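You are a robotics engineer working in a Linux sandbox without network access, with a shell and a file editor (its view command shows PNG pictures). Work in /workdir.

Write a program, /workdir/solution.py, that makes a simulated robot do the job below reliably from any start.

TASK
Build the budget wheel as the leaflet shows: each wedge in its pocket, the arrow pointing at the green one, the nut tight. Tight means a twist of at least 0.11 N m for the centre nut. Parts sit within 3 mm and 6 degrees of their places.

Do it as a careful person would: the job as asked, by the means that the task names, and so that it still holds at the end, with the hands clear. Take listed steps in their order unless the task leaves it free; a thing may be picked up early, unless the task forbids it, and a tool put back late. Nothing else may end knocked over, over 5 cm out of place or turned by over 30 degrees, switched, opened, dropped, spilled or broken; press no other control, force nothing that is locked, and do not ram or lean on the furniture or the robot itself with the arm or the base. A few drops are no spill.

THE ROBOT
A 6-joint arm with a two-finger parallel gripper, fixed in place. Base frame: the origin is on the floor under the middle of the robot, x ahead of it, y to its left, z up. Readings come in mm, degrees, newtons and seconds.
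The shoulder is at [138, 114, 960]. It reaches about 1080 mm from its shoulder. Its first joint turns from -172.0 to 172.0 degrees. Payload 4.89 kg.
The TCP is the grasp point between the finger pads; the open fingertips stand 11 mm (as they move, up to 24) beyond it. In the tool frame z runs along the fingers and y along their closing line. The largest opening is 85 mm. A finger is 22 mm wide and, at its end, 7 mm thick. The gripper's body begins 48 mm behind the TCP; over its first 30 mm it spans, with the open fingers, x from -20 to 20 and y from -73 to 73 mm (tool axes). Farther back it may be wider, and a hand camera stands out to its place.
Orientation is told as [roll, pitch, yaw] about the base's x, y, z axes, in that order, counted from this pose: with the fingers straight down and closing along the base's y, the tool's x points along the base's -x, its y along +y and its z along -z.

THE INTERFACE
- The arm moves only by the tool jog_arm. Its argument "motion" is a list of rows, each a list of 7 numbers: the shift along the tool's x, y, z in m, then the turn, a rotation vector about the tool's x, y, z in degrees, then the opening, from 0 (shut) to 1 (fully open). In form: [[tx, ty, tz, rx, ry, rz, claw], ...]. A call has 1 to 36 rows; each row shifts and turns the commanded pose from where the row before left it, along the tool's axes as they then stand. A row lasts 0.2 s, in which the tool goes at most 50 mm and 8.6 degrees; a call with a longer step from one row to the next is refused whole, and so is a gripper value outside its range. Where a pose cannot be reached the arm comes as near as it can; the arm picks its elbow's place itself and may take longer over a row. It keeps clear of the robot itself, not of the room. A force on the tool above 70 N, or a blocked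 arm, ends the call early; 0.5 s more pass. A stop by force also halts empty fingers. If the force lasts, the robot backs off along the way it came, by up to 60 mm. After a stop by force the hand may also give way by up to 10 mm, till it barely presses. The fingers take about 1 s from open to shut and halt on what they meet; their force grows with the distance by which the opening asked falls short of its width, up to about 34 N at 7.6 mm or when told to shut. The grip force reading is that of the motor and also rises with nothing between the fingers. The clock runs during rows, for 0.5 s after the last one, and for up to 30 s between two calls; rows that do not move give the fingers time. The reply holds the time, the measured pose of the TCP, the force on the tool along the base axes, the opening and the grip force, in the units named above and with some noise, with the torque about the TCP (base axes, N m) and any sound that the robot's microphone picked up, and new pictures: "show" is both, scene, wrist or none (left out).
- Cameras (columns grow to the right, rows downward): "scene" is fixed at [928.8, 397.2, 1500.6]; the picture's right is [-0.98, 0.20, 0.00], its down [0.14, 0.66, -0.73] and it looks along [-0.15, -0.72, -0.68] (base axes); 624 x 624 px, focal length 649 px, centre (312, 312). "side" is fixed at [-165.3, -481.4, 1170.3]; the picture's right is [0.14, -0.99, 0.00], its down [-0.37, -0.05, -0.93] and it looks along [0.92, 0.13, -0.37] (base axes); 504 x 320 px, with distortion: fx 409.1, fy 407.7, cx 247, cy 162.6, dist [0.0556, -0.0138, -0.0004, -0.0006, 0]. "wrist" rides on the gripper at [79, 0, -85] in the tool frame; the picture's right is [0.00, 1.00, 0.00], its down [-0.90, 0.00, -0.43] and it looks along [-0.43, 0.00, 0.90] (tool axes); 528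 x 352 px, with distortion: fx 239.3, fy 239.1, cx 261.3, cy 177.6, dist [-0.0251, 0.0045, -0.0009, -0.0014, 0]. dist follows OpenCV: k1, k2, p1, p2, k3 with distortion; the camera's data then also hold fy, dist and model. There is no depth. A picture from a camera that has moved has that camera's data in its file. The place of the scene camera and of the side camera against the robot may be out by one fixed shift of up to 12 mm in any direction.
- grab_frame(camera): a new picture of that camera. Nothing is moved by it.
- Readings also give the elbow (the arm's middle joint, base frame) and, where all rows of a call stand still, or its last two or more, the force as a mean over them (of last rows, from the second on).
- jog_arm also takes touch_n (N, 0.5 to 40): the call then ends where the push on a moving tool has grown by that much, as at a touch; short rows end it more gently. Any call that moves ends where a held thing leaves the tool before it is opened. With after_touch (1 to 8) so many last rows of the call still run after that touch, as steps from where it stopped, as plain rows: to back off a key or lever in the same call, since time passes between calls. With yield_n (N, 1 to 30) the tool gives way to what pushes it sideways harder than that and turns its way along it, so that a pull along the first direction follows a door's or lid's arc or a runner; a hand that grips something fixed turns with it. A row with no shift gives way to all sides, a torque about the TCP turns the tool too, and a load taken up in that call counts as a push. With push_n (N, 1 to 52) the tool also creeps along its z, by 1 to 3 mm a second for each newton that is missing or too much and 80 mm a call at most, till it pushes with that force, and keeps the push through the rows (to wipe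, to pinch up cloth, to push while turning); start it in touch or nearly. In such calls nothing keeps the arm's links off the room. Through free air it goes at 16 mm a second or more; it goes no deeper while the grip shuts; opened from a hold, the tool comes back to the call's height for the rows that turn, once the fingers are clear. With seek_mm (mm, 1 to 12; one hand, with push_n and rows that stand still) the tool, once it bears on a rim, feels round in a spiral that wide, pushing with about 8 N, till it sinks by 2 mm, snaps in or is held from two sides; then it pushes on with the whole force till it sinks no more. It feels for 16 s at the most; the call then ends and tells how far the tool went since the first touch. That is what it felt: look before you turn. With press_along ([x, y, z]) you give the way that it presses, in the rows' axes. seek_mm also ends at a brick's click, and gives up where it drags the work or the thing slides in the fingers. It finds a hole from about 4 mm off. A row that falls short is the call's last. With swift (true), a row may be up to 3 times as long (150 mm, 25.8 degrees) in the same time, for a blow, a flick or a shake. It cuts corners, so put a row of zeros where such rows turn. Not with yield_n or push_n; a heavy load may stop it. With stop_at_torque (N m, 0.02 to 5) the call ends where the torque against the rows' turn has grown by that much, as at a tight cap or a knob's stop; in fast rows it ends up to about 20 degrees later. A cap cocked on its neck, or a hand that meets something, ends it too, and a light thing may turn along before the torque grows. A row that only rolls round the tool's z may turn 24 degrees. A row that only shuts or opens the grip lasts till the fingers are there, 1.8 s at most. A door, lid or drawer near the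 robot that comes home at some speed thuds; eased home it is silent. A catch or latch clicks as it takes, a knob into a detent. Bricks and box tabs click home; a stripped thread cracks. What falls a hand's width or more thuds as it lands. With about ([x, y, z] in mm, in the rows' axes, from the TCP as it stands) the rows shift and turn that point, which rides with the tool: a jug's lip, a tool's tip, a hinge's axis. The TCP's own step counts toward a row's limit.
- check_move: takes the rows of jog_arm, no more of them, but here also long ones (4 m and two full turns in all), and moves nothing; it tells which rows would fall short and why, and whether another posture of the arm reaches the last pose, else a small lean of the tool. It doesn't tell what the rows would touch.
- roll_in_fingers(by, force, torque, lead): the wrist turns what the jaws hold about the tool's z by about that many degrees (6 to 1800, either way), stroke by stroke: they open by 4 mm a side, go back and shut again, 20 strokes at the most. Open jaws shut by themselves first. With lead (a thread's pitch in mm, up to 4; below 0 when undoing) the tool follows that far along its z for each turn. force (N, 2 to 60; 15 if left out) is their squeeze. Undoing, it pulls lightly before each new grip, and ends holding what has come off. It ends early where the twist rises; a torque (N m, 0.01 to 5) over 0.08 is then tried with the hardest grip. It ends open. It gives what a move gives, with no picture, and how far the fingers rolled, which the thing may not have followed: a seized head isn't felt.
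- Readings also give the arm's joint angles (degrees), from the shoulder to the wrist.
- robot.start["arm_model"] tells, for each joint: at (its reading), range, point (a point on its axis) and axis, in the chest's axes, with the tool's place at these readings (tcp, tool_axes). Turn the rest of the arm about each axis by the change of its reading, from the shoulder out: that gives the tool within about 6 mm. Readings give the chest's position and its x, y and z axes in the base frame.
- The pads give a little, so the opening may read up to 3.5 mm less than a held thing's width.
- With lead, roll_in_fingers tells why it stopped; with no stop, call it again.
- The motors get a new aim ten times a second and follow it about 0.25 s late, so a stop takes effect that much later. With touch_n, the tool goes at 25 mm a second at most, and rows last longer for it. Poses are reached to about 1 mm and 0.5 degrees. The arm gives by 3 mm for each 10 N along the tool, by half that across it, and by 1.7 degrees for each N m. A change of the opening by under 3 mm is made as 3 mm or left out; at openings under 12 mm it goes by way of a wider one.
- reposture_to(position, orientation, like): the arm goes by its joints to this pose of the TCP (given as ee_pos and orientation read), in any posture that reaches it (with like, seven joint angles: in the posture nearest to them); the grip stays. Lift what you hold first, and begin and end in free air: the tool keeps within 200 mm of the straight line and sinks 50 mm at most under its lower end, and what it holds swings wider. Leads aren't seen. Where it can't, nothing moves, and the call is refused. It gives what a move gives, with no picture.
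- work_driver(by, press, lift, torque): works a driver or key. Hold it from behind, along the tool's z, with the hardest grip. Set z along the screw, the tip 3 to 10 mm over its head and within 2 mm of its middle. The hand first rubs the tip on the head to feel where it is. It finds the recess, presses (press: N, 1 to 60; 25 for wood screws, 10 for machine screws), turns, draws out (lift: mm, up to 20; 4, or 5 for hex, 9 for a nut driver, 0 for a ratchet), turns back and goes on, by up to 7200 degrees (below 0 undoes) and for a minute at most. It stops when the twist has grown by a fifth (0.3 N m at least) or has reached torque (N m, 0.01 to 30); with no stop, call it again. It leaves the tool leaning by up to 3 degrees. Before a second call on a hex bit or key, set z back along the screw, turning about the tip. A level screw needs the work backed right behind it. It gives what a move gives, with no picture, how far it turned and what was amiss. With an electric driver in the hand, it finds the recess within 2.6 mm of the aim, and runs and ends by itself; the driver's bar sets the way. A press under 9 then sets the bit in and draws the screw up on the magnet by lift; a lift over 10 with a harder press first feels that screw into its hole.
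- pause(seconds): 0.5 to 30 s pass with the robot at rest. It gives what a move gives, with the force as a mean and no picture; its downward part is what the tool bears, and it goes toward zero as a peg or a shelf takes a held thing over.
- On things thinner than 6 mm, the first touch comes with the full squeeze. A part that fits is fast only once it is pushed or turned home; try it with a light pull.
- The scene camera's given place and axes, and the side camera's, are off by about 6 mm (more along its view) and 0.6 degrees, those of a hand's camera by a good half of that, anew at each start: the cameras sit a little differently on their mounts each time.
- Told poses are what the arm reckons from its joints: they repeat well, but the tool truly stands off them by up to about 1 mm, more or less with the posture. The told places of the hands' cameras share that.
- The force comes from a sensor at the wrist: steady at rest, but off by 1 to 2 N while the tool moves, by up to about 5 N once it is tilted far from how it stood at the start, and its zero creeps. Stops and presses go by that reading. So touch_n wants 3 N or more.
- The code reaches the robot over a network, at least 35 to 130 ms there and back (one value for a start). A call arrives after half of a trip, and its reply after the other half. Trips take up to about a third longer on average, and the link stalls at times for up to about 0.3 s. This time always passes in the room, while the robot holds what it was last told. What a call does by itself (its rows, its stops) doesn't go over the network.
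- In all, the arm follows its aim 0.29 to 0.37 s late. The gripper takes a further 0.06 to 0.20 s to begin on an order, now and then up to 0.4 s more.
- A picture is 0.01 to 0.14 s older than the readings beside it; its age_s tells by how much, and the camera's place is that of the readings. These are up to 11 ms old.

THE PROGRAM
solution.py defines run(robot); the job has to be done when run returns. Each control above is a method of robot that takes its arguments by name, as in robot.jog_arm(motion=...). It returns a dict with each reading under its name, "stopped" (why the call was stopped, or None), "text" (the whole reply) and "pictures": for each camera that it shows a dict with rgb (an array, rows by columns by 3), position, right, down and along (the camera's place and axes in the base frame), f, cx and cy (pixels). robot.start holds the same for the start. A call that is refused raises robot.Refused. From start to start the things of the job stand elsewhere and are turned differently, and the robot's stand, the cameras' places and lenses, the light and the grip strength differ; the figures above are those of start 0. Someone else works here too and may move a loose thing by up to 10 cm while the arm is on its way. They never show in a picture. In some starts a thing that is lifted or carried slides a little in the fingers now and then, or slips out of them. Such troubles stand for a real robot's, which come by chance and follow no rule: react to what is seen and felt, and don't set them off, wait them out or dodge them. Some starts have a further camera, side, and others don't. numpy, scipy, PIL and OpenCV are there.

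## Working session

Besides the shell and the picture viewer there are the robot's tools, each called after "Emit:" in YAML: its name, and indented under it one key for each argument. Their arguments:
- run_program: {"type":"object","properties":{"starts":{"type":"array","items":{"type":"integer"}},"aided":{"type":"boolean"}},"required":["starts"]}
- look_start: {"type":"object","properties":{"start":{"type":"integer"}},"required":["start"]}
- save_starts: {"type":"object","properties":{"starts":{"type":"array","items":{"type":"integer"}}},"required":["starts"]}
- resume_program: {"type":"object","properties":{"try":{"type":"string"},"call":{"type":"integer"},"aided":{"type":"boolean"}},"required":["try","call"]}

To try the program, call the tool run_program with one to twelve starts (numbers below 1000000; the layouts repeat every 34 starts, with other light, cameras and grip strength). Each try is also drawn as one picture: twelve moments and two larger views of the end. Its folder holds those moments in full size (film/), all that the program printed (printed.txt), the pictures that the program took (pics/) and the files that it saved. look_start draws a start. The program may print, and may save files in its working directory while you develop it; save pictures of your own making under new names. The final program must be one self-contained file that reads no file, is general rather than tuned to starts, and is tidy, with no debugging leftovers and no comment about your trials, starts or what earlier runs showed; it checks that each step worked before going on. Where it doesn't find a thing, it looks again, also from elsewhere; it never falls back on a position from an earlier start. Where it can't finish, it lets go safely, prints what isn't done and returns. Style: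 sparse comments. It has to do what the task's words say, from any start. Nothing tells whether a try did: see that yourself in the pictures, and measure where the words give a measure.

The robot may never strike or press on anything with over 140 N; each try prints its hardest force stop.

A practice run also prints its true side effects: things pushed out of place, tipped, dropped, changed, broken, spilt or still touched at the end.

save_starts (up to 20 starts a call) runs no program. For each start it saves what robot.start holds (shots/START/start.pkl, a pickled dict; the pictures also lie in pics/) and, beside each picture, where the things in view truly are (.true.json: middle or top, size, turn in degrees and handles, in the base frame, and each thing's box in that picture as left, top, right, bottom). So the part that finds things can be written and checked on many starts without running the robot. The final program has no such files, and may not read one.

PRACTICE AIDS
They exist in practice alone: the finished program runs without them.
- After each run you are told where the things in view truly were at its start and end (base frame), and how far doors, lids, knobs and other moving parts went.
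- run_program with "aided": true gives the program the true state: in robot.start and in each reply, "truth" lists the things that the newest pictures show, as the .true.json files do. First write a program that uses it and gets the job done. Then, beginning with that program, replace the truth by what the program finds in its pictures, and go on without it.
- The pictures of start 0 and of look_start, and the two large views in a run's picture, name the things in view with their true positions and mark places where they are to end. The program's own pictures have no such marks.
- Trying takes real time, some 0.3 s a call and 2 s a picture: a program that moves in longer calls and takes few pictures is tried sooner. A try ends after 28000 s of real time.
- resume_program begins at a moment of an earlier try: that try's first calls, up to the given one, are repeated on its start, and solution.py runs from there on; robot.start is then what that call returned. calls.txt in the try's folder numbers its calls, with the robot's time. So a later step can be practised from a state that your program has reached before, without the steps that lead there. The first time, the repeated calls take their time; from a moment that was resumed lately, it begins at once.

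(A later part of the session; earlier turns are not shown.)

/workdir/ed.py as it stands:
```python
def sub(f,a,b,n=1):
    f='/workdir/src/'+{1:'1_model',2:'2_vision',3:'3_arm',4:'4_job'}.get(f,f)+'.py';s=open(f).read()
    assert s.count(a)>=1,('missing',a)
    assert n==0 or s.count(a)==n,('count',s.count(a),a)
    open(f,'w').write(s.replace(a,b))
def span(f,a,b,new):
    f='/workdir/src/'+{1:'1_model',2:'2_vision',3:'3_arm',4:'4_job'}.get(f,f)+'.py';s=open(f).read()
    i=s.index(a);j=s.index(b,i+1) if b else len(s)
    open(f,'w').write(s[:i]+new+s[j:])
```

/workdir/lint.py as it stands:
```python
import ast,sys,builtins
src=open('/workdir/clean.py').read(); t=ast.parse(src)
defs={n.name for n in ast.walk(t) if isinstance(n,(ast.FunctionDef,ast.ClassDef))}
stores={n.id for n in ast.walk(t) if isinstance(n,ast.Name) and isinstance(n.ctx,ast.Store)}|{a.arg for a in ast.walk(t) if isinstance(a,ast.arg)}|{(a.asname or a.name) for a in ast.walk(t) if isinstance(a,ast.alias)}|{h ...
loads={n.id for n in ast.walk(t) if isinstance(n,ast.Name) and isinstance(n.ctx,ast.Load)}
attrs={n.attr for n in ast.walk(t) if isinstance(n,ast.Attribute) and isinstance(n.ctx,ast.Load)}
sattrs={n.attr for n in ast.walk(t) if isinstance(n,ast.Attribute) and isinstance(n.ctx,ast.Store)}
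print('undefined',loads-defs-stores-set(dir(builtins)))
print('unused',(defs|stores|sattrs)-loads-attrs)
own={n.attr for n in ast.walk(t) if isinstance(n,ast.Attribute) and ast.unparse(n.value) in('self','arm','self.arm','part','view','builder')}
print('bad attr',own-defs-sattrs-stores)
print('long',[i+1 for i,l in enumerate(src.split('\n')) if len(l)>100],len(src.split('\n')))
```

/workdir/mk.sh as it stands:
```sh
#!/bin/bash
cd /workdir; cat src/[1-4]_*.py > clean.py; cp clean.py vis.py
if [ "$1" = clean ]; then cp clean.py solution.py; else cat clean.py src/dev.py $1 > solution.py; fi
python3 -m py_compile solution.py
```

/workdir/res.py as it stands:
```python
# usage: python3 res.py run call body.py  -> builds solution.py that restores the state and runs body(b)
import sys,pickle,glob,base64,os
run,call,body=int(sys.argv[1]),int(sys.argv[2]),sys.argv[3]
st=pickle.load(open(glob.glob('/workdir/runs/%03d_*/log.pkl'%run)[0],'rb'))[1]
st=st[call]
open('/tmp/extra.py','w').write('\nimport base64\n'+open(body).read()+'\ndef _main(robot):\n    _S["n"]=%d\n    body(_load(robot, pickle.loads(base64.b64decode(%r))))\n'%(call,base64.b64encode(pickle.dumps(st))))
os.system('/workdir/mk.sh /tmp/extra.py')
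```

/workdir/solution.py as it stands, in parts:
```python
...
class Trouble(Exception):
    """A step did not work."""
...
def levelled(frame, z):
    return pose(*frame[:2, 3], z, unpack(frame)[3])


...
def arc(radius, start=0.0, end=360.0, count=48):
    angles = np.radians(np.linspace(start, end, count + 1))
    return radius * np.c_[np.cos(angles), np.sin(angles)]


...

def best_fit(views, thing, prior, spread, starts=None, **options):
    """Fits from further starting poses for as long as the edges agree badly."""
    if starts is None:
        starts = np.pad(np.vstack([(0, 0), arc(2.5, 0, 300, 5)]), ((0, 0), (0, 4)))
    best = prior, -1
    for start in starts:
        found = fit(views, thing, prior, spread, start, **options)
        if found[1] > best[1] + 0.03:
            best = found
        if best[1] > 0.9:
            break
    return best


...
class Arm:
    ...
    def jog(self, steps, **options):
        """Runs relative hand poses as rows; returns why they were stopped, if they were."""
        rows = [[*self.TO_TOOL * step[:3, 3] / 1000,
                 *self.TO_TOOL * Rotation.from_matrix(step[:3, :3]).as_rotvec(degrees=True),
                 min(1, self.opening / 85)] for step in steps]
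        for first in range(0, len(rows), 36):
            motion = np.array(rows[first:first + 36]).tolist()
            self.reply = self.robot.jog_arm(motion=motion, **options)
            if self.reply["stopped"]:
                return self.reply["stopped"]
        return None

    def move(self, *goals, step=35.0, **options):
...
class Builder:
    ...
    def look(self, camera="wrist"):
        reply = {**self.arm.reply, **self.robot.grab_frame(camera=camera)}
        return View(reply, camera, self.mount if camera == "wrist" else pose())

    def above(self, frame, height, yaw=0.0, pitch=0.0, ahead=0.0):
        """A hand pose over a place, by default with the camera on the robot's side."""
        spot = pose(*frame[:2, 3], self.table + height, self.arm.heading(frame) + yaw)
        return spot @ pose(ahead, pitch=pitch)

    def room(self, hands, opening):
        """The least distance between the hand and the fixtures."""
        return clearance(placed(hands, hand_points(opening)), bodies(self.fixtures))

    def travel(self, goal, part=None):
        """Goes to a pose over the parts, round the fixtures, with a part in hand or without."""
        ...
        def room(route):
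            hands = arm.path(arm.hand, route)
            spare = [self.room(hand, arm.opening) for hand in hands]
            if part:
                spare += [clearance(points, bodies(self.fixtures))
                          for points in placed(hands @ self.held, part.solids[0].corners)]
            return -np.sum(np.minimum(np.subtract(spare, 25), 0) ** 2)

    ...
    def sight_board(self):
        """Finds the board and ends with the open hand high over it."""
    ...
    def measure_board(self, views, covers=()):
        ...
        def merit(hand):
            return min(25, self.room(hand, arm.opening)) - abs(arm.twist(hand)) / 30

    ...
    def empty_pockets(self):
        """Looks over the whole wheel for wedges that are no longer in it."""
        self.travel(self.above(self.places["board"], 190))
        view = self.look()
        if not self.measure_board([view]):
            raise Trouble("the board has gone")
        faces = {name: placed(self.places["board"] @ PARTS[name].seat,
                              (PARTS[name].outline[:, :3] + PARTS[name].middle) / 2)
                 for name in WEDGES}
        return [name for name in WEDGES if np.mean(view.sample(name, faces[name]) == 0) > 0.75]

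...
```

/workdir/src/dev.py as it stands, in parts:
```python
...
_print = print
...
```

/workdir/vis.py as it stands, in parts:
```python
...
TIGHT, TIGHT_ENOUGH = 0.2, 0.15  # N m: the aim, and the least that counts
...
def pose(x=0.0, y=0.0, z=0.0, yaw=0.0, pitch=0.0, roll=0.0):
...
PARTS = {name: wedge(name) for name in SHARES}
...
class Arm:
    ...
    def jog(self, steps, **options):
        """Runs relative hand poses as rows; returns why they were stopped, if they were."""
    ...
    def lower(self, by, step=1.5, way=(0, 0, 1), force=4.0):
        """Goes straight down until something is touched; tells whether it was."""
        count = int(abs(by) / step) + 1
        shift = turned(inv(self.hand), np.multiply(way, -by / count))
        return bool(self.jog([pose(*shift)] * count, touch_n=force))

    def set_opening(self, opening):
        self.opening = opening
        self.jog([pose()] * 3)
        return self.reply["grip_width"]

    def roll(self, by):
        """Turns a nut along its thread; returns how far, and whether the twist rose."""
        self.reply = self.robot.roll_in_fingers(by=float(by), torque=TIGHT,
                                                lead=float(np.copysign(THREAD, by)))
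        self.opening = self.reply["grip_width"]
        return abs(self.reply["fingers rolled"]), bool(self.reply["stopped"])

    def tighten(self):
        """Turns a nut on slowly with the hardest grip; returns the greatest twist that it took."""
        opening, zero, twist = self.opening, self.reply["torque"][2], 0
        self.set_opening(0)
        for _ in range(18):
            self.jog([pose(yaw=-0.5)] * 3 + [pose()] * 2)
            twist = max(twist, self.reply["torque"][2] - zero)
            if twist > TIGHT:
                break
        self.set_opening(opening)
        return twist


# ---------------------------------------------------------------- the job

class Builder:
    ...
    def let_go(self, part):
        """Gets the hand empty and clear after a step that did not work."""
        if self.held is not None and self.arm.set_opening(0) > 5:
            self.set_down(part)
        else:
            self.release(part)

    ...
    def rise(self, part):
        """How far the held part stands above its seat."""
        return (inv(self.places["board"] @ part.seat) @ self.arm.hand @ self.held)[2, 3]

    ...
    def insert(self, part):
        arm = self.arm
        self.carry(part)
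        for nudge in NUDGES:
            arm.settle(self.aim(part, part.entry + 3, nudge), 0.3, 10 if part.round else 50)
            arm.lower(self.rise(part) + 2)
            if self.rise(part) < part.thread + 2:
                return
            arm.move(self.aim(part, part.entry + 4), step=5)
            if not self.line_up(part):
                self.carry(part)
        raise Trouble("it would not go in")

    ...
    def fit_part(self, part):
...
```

```bash
cd /workdir && grep -A26 "grasp arrow" runs/017_start23/out.txt | grep -v "measure_board\|seated" | tr -s ' ' | cut -c1-150; grep -A22 "grasp teal" runs/018_start31/out.txt | grep rise | tr -s ' '| cut -c1-150;  tail -19 runs/018_start17/out.txt | grep "roll\|rise\|tight"| tr -s ' ' | cut -c1-150; tail -12 runs/018_start31/calls.txt
```

```text
[278 p77] grasp arrow [ 0.56 0. -26.66 0.56 -0.19 -0. ] 23.9 24.9 t 524.4
[281 p78] measure_held True [0.79, 0.82] [ 1.05 0.1 -26.85 -0.14 -0.2 -0.02] vs true [ 1.2 -0.4 -1.3 0.1] tilt 0
[283 p79] measure_held True [0.94] [ 1.28 0.04 -27.19 -0.18 -0.13 -0.03] vs true [ 1.4 -0.3 -1.6 0. ] tilt 0
[286 p79] rise 12.03 [-0.29 0.26 12.03 -0.1 0.1 0.26] [-0.1, 0.6, 0.1]
[287 p79] rise 5.03 [0.85 0.31 5.03 0. 0.1 0.26] [-0.3, 0.1, -0.2]
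[289 p80] measure_held True [0.91] [ 1.39 -0.07 -27.54 -0.03 -0.07 -0.05] vs true [ 1.1 -0.2 -1.8 0.4] tilt 1
[291 p80] rise 11.95 [ 0.87 0.4 11.95 0.02 -0.14 0.21] [0.7, -0.2, 0.2]
[292 p80] rise 5.15 [ 0.72 0.37 5.15 0.02 -0.14 0.21] [0.2, 0.3, 0.5]
[294 p81] measure_held True [0.95] [ 1.67 0.26 -27.74 0.03 -0.13 -0.07] vs true [ 1.4 -0.4 -1.3 0.4] tilt 0
[300 p81] settle 6 [-0.33 -0.2 -0.93 -0.21 0.02 -0.16]
[300 p81] rise 11.07 [-1.04 -0.29 11.07 -0.21 0.02 -0.16] [-3.9, -2.6, 0.7]
[301 p81] rise 9.67 [-1.3 -0.75 9.67 -0.21 0.12 -0.16] [-1.7, -2.1, -0.7]
[303 p82] measure_held True [0.94] [ 1.56 0.09 -27.81 0.01 -0.19 -0.09] vs true [ 1.7 -0.4 -1.2 0.1] tilt 0
[303 p82] rise 12.53 [ 0.03 0.63 12.53 -0.23 0.12 -0.21] [0.6, 0.0, -0.1]
[304 p82] rise 4.03 [ 1.1 0.24 4.03 -0.23 0.12 -0.21] [0.3, 0.5, 0.7]
[306 p83] measure_held True [0.94] [ 1.65 0.14 -27.94 -0.11 -0.19 -0.11] vs true [ 1.5 -0. -2. 0.4] tilt 0
[312 p83] settle 6 [-0.12 -0.16 0.25 0.11 0.02 -0.2 ]
[312 p83] rise 12.25 [ 0.17 -0.95 12.25 0.11 0.02 -0.2 ] [0.3, 0.3, 0.2]
[313 p83] rise -0.75 [ 0.95 -0.53 -0.75 0.11 0.02 -0.2 ] [0.0, -0.4, 0.1]
[166 p46] rise 16.48 [ 0.05 -0.58 16.48 -0.04 -0.09 0.01] [0.1, 0.3, -0.1]
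[167 p46] rise 3.98 [ 0.17 0.22 3.98 0.06 -0.09 0.01] [0.2, 0.1, -0.5]
[172 p47] rise 17.16 [ 0.71 0.14 17.16 0.07 -0.24 0.11] [-0.4, -0.7, 0.0]
[173 p47] rise 5.75 [ 0.64 0.14 5.75 0.07 -0.14 0.13] [-0.5, 0.1, -0.3]
[177 p48] rise 17.18 [-0.81 0.02 17.18 -0.14 -0.03 0.08] [0.2, 0.0, -0.3]
[178 p48] rise 3.78 [-0.7 0.47 3.78 -0.04 0.05 0.2 ] [0.3, -0.6, -0.1]
[182 p49] rise 17.7 [ 0.1 0.57 17.7 0.19 0.04 0.05] [0.1, 0.1, 0.0]
[183 p49] rise -0.5 [ 0.16 0.64 -0.5 0.19 0.04 0.05] [-0.6, 0.2, 0.2]
[312 p82] rise 14.58 [ 0.08 0.08 14.58 -10.61 -0.02 -0.11] [0.0, 0.4, -0.2]
[313 p82] rise 6.48 [ 0.26 0.48 6.48 -10.61 -0.02 -0.11] [-0.1, 0.0, -2.7]
[313 p82] rise 6.48 [ 0.26 0.48 6.48 -10.61 -0.02 -0.11] [-0.1, 0.0, -2.7]
[314 p82] roll (360,) 360.0 0
[315 p82] roll (360,) 360.0 0
[317 p82] roll (360,) 360.0 0
[318 p82] roll (360,) 360.0 0
[319 p82] roll (360,) 360.0 0
[321 p82] roll (360,) 360.0 0
[341 p82] tighten NOTE 0.03 20
[342 p82] roll (360,) 39.0 1
[359 p82] tighten NOTE 0.25 16
[366 p84] PRINT The wheel is built and its nut is tight.
344 748.7 s jog_arm
345 750.4 s jog_arm
346 752.1 s jog_arm
347 753.8 s jog_arm
348 755.2 s jog_arm
349 756.7 s jog_arm
350 758.2 s jog_arm
351 760.0 s jog_arm
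352 760.1 s grab_frame
353 762.8 s jog_arm
354 762.8 s grab_frame
355 765.5 s jog_arm
```

```bash
cd /workdir && cat > /tmp/e.py <<'E'
from ed import *
sub(4,'''            arm.lower(self.rise(part) + 2)
            if self.rise(part) < part.thread + 2:
                return
''','''            for _ in range(2):  # the first touch may be a mere brush against the edge
                arm.lower(self.rise(part) + 2)
                if self.rise(part) < part.thread + 2:
                    return
''')
E
./py /tmp/e.py; sed -i "s#'/workdir/runs/%03d_\*/log.pkl'%run#'/workdir/runs/%s/log.pkl'%run#; s/run,call,body=int(sys.argv\[1\])/run,call,body=sys.argv[1]/" res.py
cat > /tmp/body.py <<'E'
def body(b):
    arm = b.arm
    arm.set_opening(0)
    T = []
    for _ in range(30):
        arm.jog([pose(yaw=0.25)] * 3 + [pose()] * 2)
        T.append(arm.reply["torque"][2])
    _print("reverse", T)
    _print("again", arm.tighten())
    _print("undo", arm.roll(-1200), arm.reply["text"][-300:])
    b.places["nut"] = b.places["board"] @ PARTS["nut"].seat
    b.let_go(PARTS["nut"])
    b.fit_part(PARTS["nut"])
E
./py res.py 018_start31 348 /tmp/body.py
```

```text
(no output)
```

Emit:
resume_program:
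  try: "018_start31"
  call: 348
  aided: true

```text
start 31: the program ran to its end; ended at 1113 s after 112 calls; force stops 0; side effects: none; picture: runs/019_start31/film.png
truly, at the start (base frame, mm): round budget board middle [614.0, -346.0, 772.0], turned -135.0 degrees; blue wedge middle [470.0, -662.0, 757.0], turned -149.0 degrees; orange wedge middle [732.0, -196.0, 757.0], turned 49.0 degrees; purple wedge middle [434.0, -307.0, 757.0], turned -133.0 degrees; green wedge middle [328.0, -535.0, 757.0], turned -154.0 degrees; red wedge middle [770.0, -5.0, 757.0], turned 74.0 degrees; teal wedge middle [534.0, -525.0, 757.0], turned -149.0 degrees; yellow wedge middle [566.0, -170.0, 757.0], turned 77.0 degrees; pink wedge middle [336.0, -358.0, 757.0], turned -107.0 degrees; hub disc middle [631.0, -107.0, 745.0], turned 48.0 degrees; pointer arrow middle [427.0, -432.0, 745.0], turned -79.0 degrees; centre nut middle [609.0, -560.0, 748.0], turned -25.0 degrees
truly, at the end (base frame, mm): round budget board middle [613.0, -345.0, 772.0], turned -140.0 degrees; blue wedge middle [649.0, -301.0, 775.0], turned 51.0 degrees; orange wedge middle [576.0, -301.0, 775.0], turned 130.0 degrees; purple wedge middle [556.0, -342.0, 775.0], turned 177.0 degrees; green wedge middle [570.0, -381.0, 775.0], turned -140.0 degrees; red wedge middle [610.0, -402.0, 775.0], turned -93.0 degrees; teal wedge middle [644.0, -392.0, 775.0], turned -57.0 degrees; yellow wedge middle [662.0, -373.0, 775.0], turned -30.0 degrees; pink wedge middle [669.0, -353.0, 775.0], turned -8.0 degrees; hub disc middle [613.0, -344.0, 777.0], turned 20.0 degrees; pointer arrow middle [603.0, -354.0, 787.0], turned -140.0 degrees; centre nut middle [613.0, -345.0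, 800.0], turned -19.0 degrees; wheel leaflet middle [964.0, -207.0, 873.0], turned -135.0 degrees
truly, parts that move: third window handle turns from 0 (shut) to 90 (open) degrees: 0 at the start, 0 to 0 on the way, 0 at the end
reverse [-0.16, -0.08, -0.15, -0.06, -0.04, -0.08, -0.1, -0.11, -0.13, -0.08, -0.06, -0.08, -0.02, -0.02, 0.04, -0.02, -0.04, -0.06, 0.0, 0.04, -0.02, -0.04, -0.02, -0.04, -0.01, -0.03, -0.03, -0.03, -0.04, -0.03]
again 0.21
undo (880.0, False) , 0.29, -0.73]
torque: [-0.05, -0.02, 0.0]
grip_width: 44.4
grip_force: 0.1
joint angles: [-43.8, 34.1, 0.0, 94.4, 127.1, 90.1, -148.4]
elbow: [237.1, -159.9, 1312.0]
chest position: [-0.1, -0.0, 959.9]
chest axes: [[1.0, 0.0, 0.0], [0.0, 1.0, 0.0], [0.0, 0.0, 1.0]]
fingers rolled: -880.0
strokes: 6
```

```bash
cd /workdir && tr -s ' ' < runs/019_start31/out.txt | cut -c1-140 | tail -16; cat > /tmp/e.py <<'E'
from ed import *
span(3,'    def tighten',None,'''    def tighten(self):
        """Turns a nut on slowly with the hardest grip; returns the twist that it bore steadily."""
        opening, zero = self.opening, self.reply["torque"][2]
        self.set_opening(0)
        readings, twist = [0], 0
        while twist < TIGHT and len(readings) <= 30:
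            self.jog([pose(yaw=-0.5)] * 2 + [pose()] * 2)
            readings.append(self.reply["torque"][2] - zero)
            twist = max(twist, np.mean(readings[-2:]))
        self.set_opening(opening)
        return twist


''')
E
./py /tmp/e.py; ./mk.sh; ./py lint.py; sed -n 1,260p src/4_job.py
```

```text
[424 p5] measure_board False [0.54, 0.57] [ 613.92 -345.64 740.16 -135.25]
[424 p5] TROUBLE ['fit_part:nut', 'check_seat:nut'] the board has gone
[424 p5] PRINT nut: the board has gone
[428 p6] measure_board True [0.87] [ 613.07 -344.45 740.44 -139.48]
[428 p6] measure_flat nut 0 [] [ 614.1 -345.29 794.63 -135.25 -0.02 -0.01] vs true [ 1.1 0.1 2.6 -117.3] tilt 0
[434 p9] study nut True [0.83, 0.82, 0.83, 0.05] [ 613.07 -344.45 791.75 -139.48 -0. 0.03] vs true [ -0.1 0.5 -0.3 -121.5] tilt 0
[437 p10] confirm nut True [0.77] [ 613.62 -345.08 791.53 -139.48 -0. 0.02] vs true [ 0.6 0.1 -0.5 -121.5] tilt 0
[440 p10] grasp nut [ -0.35 0. -28.47 -90.18 0.1 0.02] 30.0 40.8 t 1071.3
[440 p10] seated nut yes [-0.01 0.87 -0.92 0. 0. -0. ]
[440 p10] rise -0.92 [-0.03 0.87 -0.92 0. 0. -0. ] [1.4, 1.1, -0.4]
[441 p10] !! ['stopped: the twist at the wrist rose to the torque asked for']
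[441 p10] roll (360,) 6.0 1
[454 p10] tighten NOTE 0.21 12
[460 p12] measure_board True [0.89] [ 613.37 -344.52 740.42 -139.53]
[460 p12] seated nut yes [ 0.11 0.08 -0.35 0. 0.02 -0.07]
[460 p12] END 1112.7
undefined set()
unused {'_', '__init__', 'run'}
bad attr set()
long [] 1292
# ---------------------------------------------------------------- the job

class Builder:
    def __init__(self, robot):
        self.robot, self.arm = robot, Arm(robot)
        self.mount = pose()
        self.table = DESK_HEIGHT
        self.board = Board()
        self.places = {}  # last seen poses of the board and the loose parts
        self.fixtures = {}  # poses of the leaflet and the wall
        self.footprints = []  # points known to be on the table
        self.blocked = []  # hand poses where a grip met something
        self.held = None  # the held part's pose in the hand frame

    def look(self, camera="wrist"):
        reply = {**self.arm.reply, **self.robot.grab_frame(camera=camera)}
        return View(reply, camera, self.mount if camera == "wrist" else pose())

    def above(self, frame, height, yaw=0.0, pitch=0.0, ahead=0.0):
        """A hand pose over a place, by default with the camera on the robot's side."""
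        spot = pose(*frame[:2, 3], self.table + height, self.arm.heading(frame) + yaw)
        return spot @ pose(ahead, pitch=pitch)

    def room(self, hands, opening):
        """The least distance between the hand and the fixtures."""
        return clearance(placed(hands, hand_points(opening)), bodies(self.fixtures))

    def travel(self, goal, part=None):
        """Goes to a pose over the parts, round the fixtures, with a part in hand or without."""
        arm = self.arm
        if part:
            lowest = placed(arm.hand @ self.held, part.solids[0].corners)[:, 2].min()
            arm.lift(max(0, self.table + CARRY - lowest))
        level = self.table + CARRY + 15
        up, over = (at_height(end, max(level, end[2, 3])) for end in (arm.hand, goal))
        routes = [[up, over, goal]]
        if self.fixtures:
            leaflet = self.fixtures["leaflet"]
            for ahead in (0, 110):
                out, back = (pose(*-leaflet[:3, 0] * max(0, ahead + (inv(leaflet) @ end)[0, 3]))
                             @ end for end in (up, over))
                routes.append([up, out, back, over, goal])

        def room(route):
            hands = arm.path(arm.hand, route)
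            spare = [self.room(hand, arm.opening) for hand in hands]
            if part:
                spare += [clearance(points, bodies(self.fixtures))
                          for points in placed(hands @ self.held, part.solids[0].corners)]
            return -np.sum(np.minimum(np.subtract(spare, 25), 0) ** 2)

        arm.move(*max(routes, key=room), step=28 if part else 35)

    # ------------------------------------------------------------ finding things

    def sight_board(self):
        """Finds the board and ends with the open hand high over it."""
        heading = self.arm.heading(self.arm.hand)
        self.arm.opening = 85
        sweep = [pose(yaw=heading + turn) @ pose(600) for turn in (10, -25, 45, -60)]
        for source in [*(c for c in self.robot.start["pictures"] if c != "wrist"), *sweep]:
            fixed = isinstance(source, str)
            guess = find_board(self.look(source), self.board, self.table, 0.25) if fixed else source
            if guess is None:
                continue
            self.travel(self.above(guess, 310, ahead=min(-40, 760 - gap(guess, pose()))))
            view = self.look()
            board = find_board(view, self.board, self.table)
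            if board is not None:
                self.places["board"] = board
                self.measure_board([view])
                return
        raise Trouble("the board was not found")

    def calibrate(self):
        """Measures the hand camera's mount and the table's height on the board."""
        stations = [(190, 0, 0, 0), (120, -90, 0, 0), (120, 90, 0, 0), (110, 0, 0, 0),
                    (95, 0, 25, 35), (100, 0, -22, -35)]
        for _ in range(4):
            self.arm.lift(max(0, self.table + 310 - self.arm.hand[2, 3]))
            self.sight_board()
            pairs = []
            for station in stations:
                self.travel(self.above(self.places["board"], *station))
                view = self.look()
                rough = find_board(view, self.board, self.table)
                if rough is None:
                    break
                if gap(rough, self.places["board"]) > 22:
                    self.places["board"], pairs = rough, []
                fits = [fit([view], self.board, rough, (9, 9, 9, 5, 1, 1),
                            windows=(first, 4, 2.5, 1.5)) for first in (4, 7)]
                frame, agreement = max(fits, key=lambda result: result[1])
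                if agreement > 0.7:
                    pairs.append(view.seek_edges(self.board, frame, 1.25))
                    self.mount, self.places["board"] = solve_mount(pairs, self.places["board"])
            board = self.places["board"]
            if len(pairs) == len(stations) and min(p.agreement(board) for p in pairs) > 0.7:
                self.table = board[2, 3]
                return
            self.mount = pose()
        raise Trouble("the hand camera could not be calibrated")

    def survey(self, yaw, ahead):
        """Looks over the table from high up and notes where the loose parts lie."""
        board = self.places["board"]
        self.arm.opening = 85
        views = []
        for turn, more, pitch in SWEEP:
            spot = pose(yaw=turn) @ board
            outward = min(ahead + more, 800 - gap(spot, pose()))
            self.travel(self.above(spot, 320, 0, pitch, outward) @ pose(yaw=yaw))
            views.append(self.look())
        self.fixtures = self.fixtures or find_fixtures(views, board)
        for name in self.missing():
            frame = find_flat(views, PARTS[name], self.table, self.on_table(board, 650))
            if frame is not None:
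                self.places[name] = frame
        for solid, frame in self.obstacles():
            self.footprints += list(placed(frame, solid.corners)[:, :2])

    def missing(self):
        return [name for name in WEDGES + STACK if name not in self.board.parts]

    def on_table(self, near, within):
        """A test for spots where a loose part can lie."""
        def test(spot):
            return (clearance(lifted([spot], self.table + 1), bodies(self.fixtures)) > 5
                    and norm(spot - near[:2, 3]) < within)
        return test

    def locate(self, part, wary):
        """Measures a loose part at its last place, or else looks for it all over the table."""
        for lookout in [None, *LOOKOUTS]:
            if lookout:
                self.survey(*lookout)
            if part.name in self.places:
                agreement = 0 if wary else self.measure_flat(part)
                if agreement > 0.8 or self.study(part) or agreement > 0.6:
                    return
        raise Trouble("it was not found face up")

    def measure_flat(self, part):
        """Measures a part that was last seen on the bare table; returns how well it fits."""
        last = self.places[part.name]
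        if last[2, 3] > self.table + 8 or gap(last, self.places["board"]) < 110:
            return 0
        self.arm.opening = part.width + 30
        self.travel(pose(z=CARRY) @ last @ self.choose_grip(part))
        view = self.look()
        rough = find_flat([view], part, self.table, self.on_table(last, 170))
        if rough is None:
            return 0
        self.places[part.name], agreement = best_fit([view], part, rough, part.doubt())
        return agreement

    def study(self, part):
        """Measures a part from three sides, however it lies."""
        last, views = self.places[part.name], []
        self.arm.opening = 85
        for yaw in (-70, 0, 70):
            hands = [self.above(last, 140, ahead=ahead) @ pose(yaw=yaw) for ahead in (0, -50, -100)]
            self.travel(min(hands, key=lambda hand: self.strain(hand, 85, [])))
            views.append(self.look())
        frame = find_askew(views, part, self.table, self.on_table(last, 170), self.obstacles(part))
        if frame is None:
            return False
        board = self.places["board"]
        on_stud = part.thread and gap(frame, board) < 5 and frame[2, 3] < self.table + STUD - 2
        self.places[part.name] = at_height(board, frame[2, 3]) if on_stud else frame
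        return True

    def confirm(self, part):
        """Refines a part's pose from close by; False if it is no longer there."""
        view, before = self.look(), self.places[part.name]
        frame, agreement = best_fit([view], part, before, part.doubt(), covers=self.obstacles(part))
        self.places[part.name] = frame
        return (agreement > part.least and gap(before, frame) < 6
                and likeness([view], part, frame, 2)[0] > 0.25)

    def measure_board(self, views, covers=()):
        frame = self.places["board"]
        for _ in range(2):
            frame, agreement = best_fit(views, self.board, levelled(frame, self.table),
                                        (3, 3, 0.6, 2, 0.08, 0.08), covers=covers)
            if agreement > 0.6:
                self.places["board"] = frame
                return True
            frame = find_board(views[-1], self.board, self.table)
            if frame is None:
                break
        return False

    def measure_held(self, view, part):
        """Updates the held part's pose in the hand; False if that isn't well known."""
        expected = view.hand @ pose(y=-self.held[1, 3]) @ self.held
        pads = view.hand @ pose(z=6 - fingertips(part.width))
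        firm, loose = part.doubt((1.5, 0.3, 0.4, 3, 0.3, 0.3)), part.doubt((3, 0.3, 5, 6, 8, 0.5))
        frame, agreement = best_fit([view], part, expected, firm, pivot=pads)
        slid = gap(frame, expected) > 1.5
        if slid or agreement < 0.85:
            other, more = free_fit([view], part, expected, loose, pads)
            if more > agreement + (-0.05 if slid else 0.1):
                frame, agreement, slid = other, more, norm((other - expected)[:3, 3]) > 2
        if agreement > part.least:
            self.held = inv(view.hand) @ frame
        return agreement > part.least and not (slid and part.round)

    # ------------------------------------------------------------ handling

    def obstacles(self, but=None):
        board = self.places["board"]
        things = {**self.places, **{name: board @ seat for name, seat in self.board.parts.items()}}
        if but:
            things.pop(but.name, None)
        return bodies(things)

    def strain(self, hand, opening, obstacles):
        """A penalty for a hand pose that is hard to reach or close to other things."""
        points = placed(hand, hand_points(opening))
        way = pose(z=np.linspace(0, CARRY, 4)) @ hand
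        return (100 * max(0, abs(self.arm.twist(hand)) - self.arm.twist_limit)
                + 300 * max(0, 10 - min(map(self.arm.slack, way)))
                + 100 * max(0, self.table - points[:, 2].min())
                + 2 * max(0, 22 - self.room(way, opening + 16)) ** 2
                + 4 * max(0, 5 - clearance(points, obstacles)) ** 2)

    def grip_cost(self, part, frame, grip):
        """How awkward a grip is, at the part's place and over its seat; 100 is too awkward."""
        obstacles, opening, hand = self.obstacles(part), part.width + 14, frame @ grip
        cost = self.strain(hand, opening, obstacles) + 3 * (self.arm.twist(hand) / 90) ** 2
        cost += 150 * sum(gap(hand, other) < 25 and norm((hand - other)[:3, :3]) < 0.6
                          for other in self.blocked)
        if tilt(grip) > 1:
            cost += 100 + tilt(grip)
        elif not part.round:
            cost += self.strain(self.places["board"] @ part.seat @ grip, opening, obstacles)
        if part.name in WEDGES:
            cost += ((abs(unpack(grip)[3]) - 85) / 25) ** 2
        return cost

    def choose_grip(self, part):
        """The hand's pose on the part. It leans only if there is no good upright grip."""
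        cost = partial(self.grip_cost, part, self.places[part.name])
        grip = min(part.grips(0), key=cost)
        if cost(grip) > 100 and not self.seated(part, part.thread):
            grip = min(np.vstack([part.grips(pitch) for pitch in range(-32, 33, 8)]), key=cost)
        return grip

    def approach(self, part):
        """Brings the open hand just over the part and returns the grip to take."""
        for wary in (False, False, True):
            self.locate(part, wary)
            grip = self.choose_grip(part)
            self.arm.opening = part.width + 14
            self.travel(pose(z=CARRY - HOVER) @ self.places[part.name] @ pose(z=HOVER) @ grip)
            if self.arm.lower(CARRY - HOVER, step=5, force=6):
                self.blocked.append(self.arm.hand)
                raise Trouble("the hand met something")
            if self.confirm(part):
```

```bash
cd /workdir && cat > /tmp/e.py <<'E'
from ed import *
sub(3,'''            if self.reply["stopped"]:
                return self.reply["stopped"]
        return None
''','''            stopped = self.reply["stopped"]
            if stopped and "left the tool" in stopped:
                raise Trouble("it slipped out of the fingers")
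            if stopped:
                return stopped
        return None
''')
sub(4,'''        """Finds the board and ends with the open hand high over it."""''','''        """Finds the board and returns a view from high over it."""''')
sub(4,'''                self.measure_board([view])
                return
''','''                self.measure_board([view])
                return view
''')
sub(4,'''        self.travel(self.above(self.places["board"], 190))
        view = self.look()
        if not self.measure_board([view]):
            raise Trouble("the board has gone")
''','''        view = self.sight_board()
''')
sub(4,'''        frame = self.places["board"]
        for _ in range(2):
            frame, agreement = best_fit(views, self.board, levelled(frame, self.table),
                                        (3, 3, 0.6, 2, 0.08, 0.08), covers=covers)
''','''        frame = self.places["board"]
        starts = [*SHIFTS, *[(0, 0, 0, yaw, 0, 0) for yaw in (-3, 3, -6)]]
        for _ in range(2):
            frame, agreement = best_fit(views, self.board, levelled(frame, self.table),
                                        (3, 3, 0.6, 2, 0.08, 0.08), starts, covers=covers)
''')
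sub(2,'''def best_fit(views, thing, prior, spread, starts=None, **options):
    """Fits from further starting poses for as long as the edges agree badly."""
    if starts is None:
        starts = np.pad(np.vstack([(0, 0), arc(2.5, 0, 300, 5)]), ((0, 0), (0, 4)))
''','''SHIFTS = [(x, y, 0, 0, 0, 0) for x, y in [(0, 0), *arc(2.5, 0, 300, 5)]]


def best_fit(views, thing, prior, spread, starts=SHIFTS, **options):
    """Fits from further starting poses for as long as the edges agree badly."""
''')
sub(4,'''        def room(route):''','''        def merit(route):''')
sub(4,"max(routes, key=room)","max(routes, key=merit)")
E
./py /tmp/e.py; ./mk.sh clean; ./py lint.py; sed -n '/# ------------------------------------------------------------ building/,$p' solution.py | head -40; sed -n 1,60p solution.py
```

```text
undefined set()
unused {'run', '_', '__init__'}
bad attr set()
long [] 1294
    # ------------------------------------------------------------ building

    def aim(self, part, height, nudge=(0, 0)):
        """The hand's pose that holds the part over its seat, this high above the table."""
        board = self.places["board"]
        seat = board @ at_height(part.seat, height) @ pose(*nudge)
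        hand = seat @ inv(self.held)
        if part.round:
            hand = seat @ pose(yaw=-self.arm.twist(hand)) @ inv(self.held)
        return hand

    def line_up(self, part):
        """Measures the held part and the board; tells whether the seat is right below."""
        view = self.look()
        if not self.measure_held(view, part):
            raise Trouble("it is not where it was gripped")
        if not self.measure_board([view], bodies({part.name: view.hand @ self.held})):
            raise Trouble("the board has gone")
        return gap(self.aim(part, 0), view.hand) < 10

    def rise(self, part):
        """How far the held part stands above its seat."""
        return (inv(self.places["board"] @ part.seat) @ self.arm.hand @ self.held)[2, 3]

    def seated(self, part, spare=0.0):
        """Whether the part was last seen in its place, or at most this much above it."""
        seat = self.places["board"] @ part.seat
        x, y, z, yaw, *lean = unpack(inv(seat) @ self.places[part.name])
        return (norm([x, y, z - np.clip(z, 0, spare)]) < 2.5 and norm(lean) < 5
                and (part.round or abs(yaw) < 5))

    def carry(self, part):
        """Brings the held part over its seat, just above where its close fit begins."""
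        arm = self.arm
        for _ in range(4):
            self.travel(self.aim(part, CARRY + 2), part)
            if self.line_up(part):
                arm.settle(self.aim(part, CARRY), within=0.8)
                arm.lower(arm.hand[2, 3] - self.aim(part, part.entry + 3)[2, 3], step=4)
                if self.line_up(part):
"""Builds the budget wheel: eight wedges, then the hub disc, the arrow and the nut.

Lengths are in mm, angles in degrees, poses are 4x4 matrices. The hand frame sits at the
TCP with z towards the wrist, y along the closing line and the camera on its -x side.
"""
from functools import partial

import cv2
import numpy as np
from numpy.linalg import inv, norm
from scipy.optimize import least_squares
from scipy.spatial import ConvexHull
from scipy.spatial.transform import Rotation

WEDGES = ["blue", "orange", "purple", "green", "red", "teal", "yellow", "pink"]
STACK = ["hub", "arrow", "nut"]

# Per cent of the wheel, anticlockwise. The board's x axis halves the green pocket.
SHARES = {"green": 14, "red": 12, "teal": 8, "yellow": 7, "pink": 5,
          "blue": 28, "orange": 16, "purple": 10}
DIVIDERS = 3.6 * (np.cumsum([0, *SHARES.values()]) - SHARES["green"] / 2)
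POCKETS = dict(zip(SHARES, (DIVIDERS[:-1] + DIVIDERS[1:]) / 2))

# Ranges of hue, saturation and value, once the wood in a picture is scaled to WOOD.
WOOD = np.float32([0.5, 0.41, 0.315])
COLOURS = {
    "green": [(85, 152, 0.18, 1, 0.04, 9)],
    "red": [(-15, 14, 0.42, 1, 0.08, 9)],
    "teal": [(153, 198, 0.16, 1, 0.04, 9)],
    "yellow": [(39, 62, 0.46, 1, 0.12, 9)],
    "pink": [(-40, 8, 0.15, 0.52, 0.12, 9)],
    "blue": [(200, 250, 0.2, 1, 0.04, 9)],
    "orange": [(14, 28, 0.55, 1, 0.15, 9)],
    "purple": [(252, 318, 0.16, 1, 0.05, 9)],
    "hub": [(-40, 320, 0, 0.22, 0.25, 9)],
    "arrow": [(-40, 320, 0, 0.22, 0, 0.6), (-40, 320, 0, 0.6, 0, 0.13)],
    "nut": [(35, 60, 0.54, 1, 0.05, 9), (30, 35, 0.66, 1, 0.05, 9), (40, 65, 0.25, 1, 0.6, 9)],
    "leaflet": [(-40, 320, 0, 0.23, 0.35, 9)],
}

DESK_HEIGHT = 740  # a usual desk; the true height is measured on the board
FLOOR, RIM, BOSS, SQUARE, STUD = 18, 25, 32, 51, 64  # heights on the board
KNOB_RADIUS = 75  # from the wheel's middle
THREAD, THREAD_LENGTH = 1.25, 7.5  # the nut's way per turn and in all
TIGHT, TIGHT_ENOUGH = 0.2, 0.15  # N m: the aim, and the least that counts

CARRY = 76  # height of a carried part above the table
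HOVER = 26  # height above the grip for the last look at a part
SWEEP = [(0, -60, 10), (-22, -60, 10), (-14, 40, 0), (10, 30, 0), (24, -30, 10)]  # turn, out, pitch
LOOKOUTS = [(0, 0), (60, 0), (-60, -40), (0, -120)]  # yaw and outward shift of a whole sweep
FLAT = (5, 5, 0.4, 10, 0.05, 0.05)  # doubt in the pose of a thing that lies on the table
NUDGES = [(0, 0), (0.7, 0), (-0.7, 0), (0.3, 0.7), (0.3, -0.7), (1.4, 0), (-1.4, 0)]


class Trouble(Exception):
    """A step did not work."""


# ---------------------------------------------------------------- geometry
```

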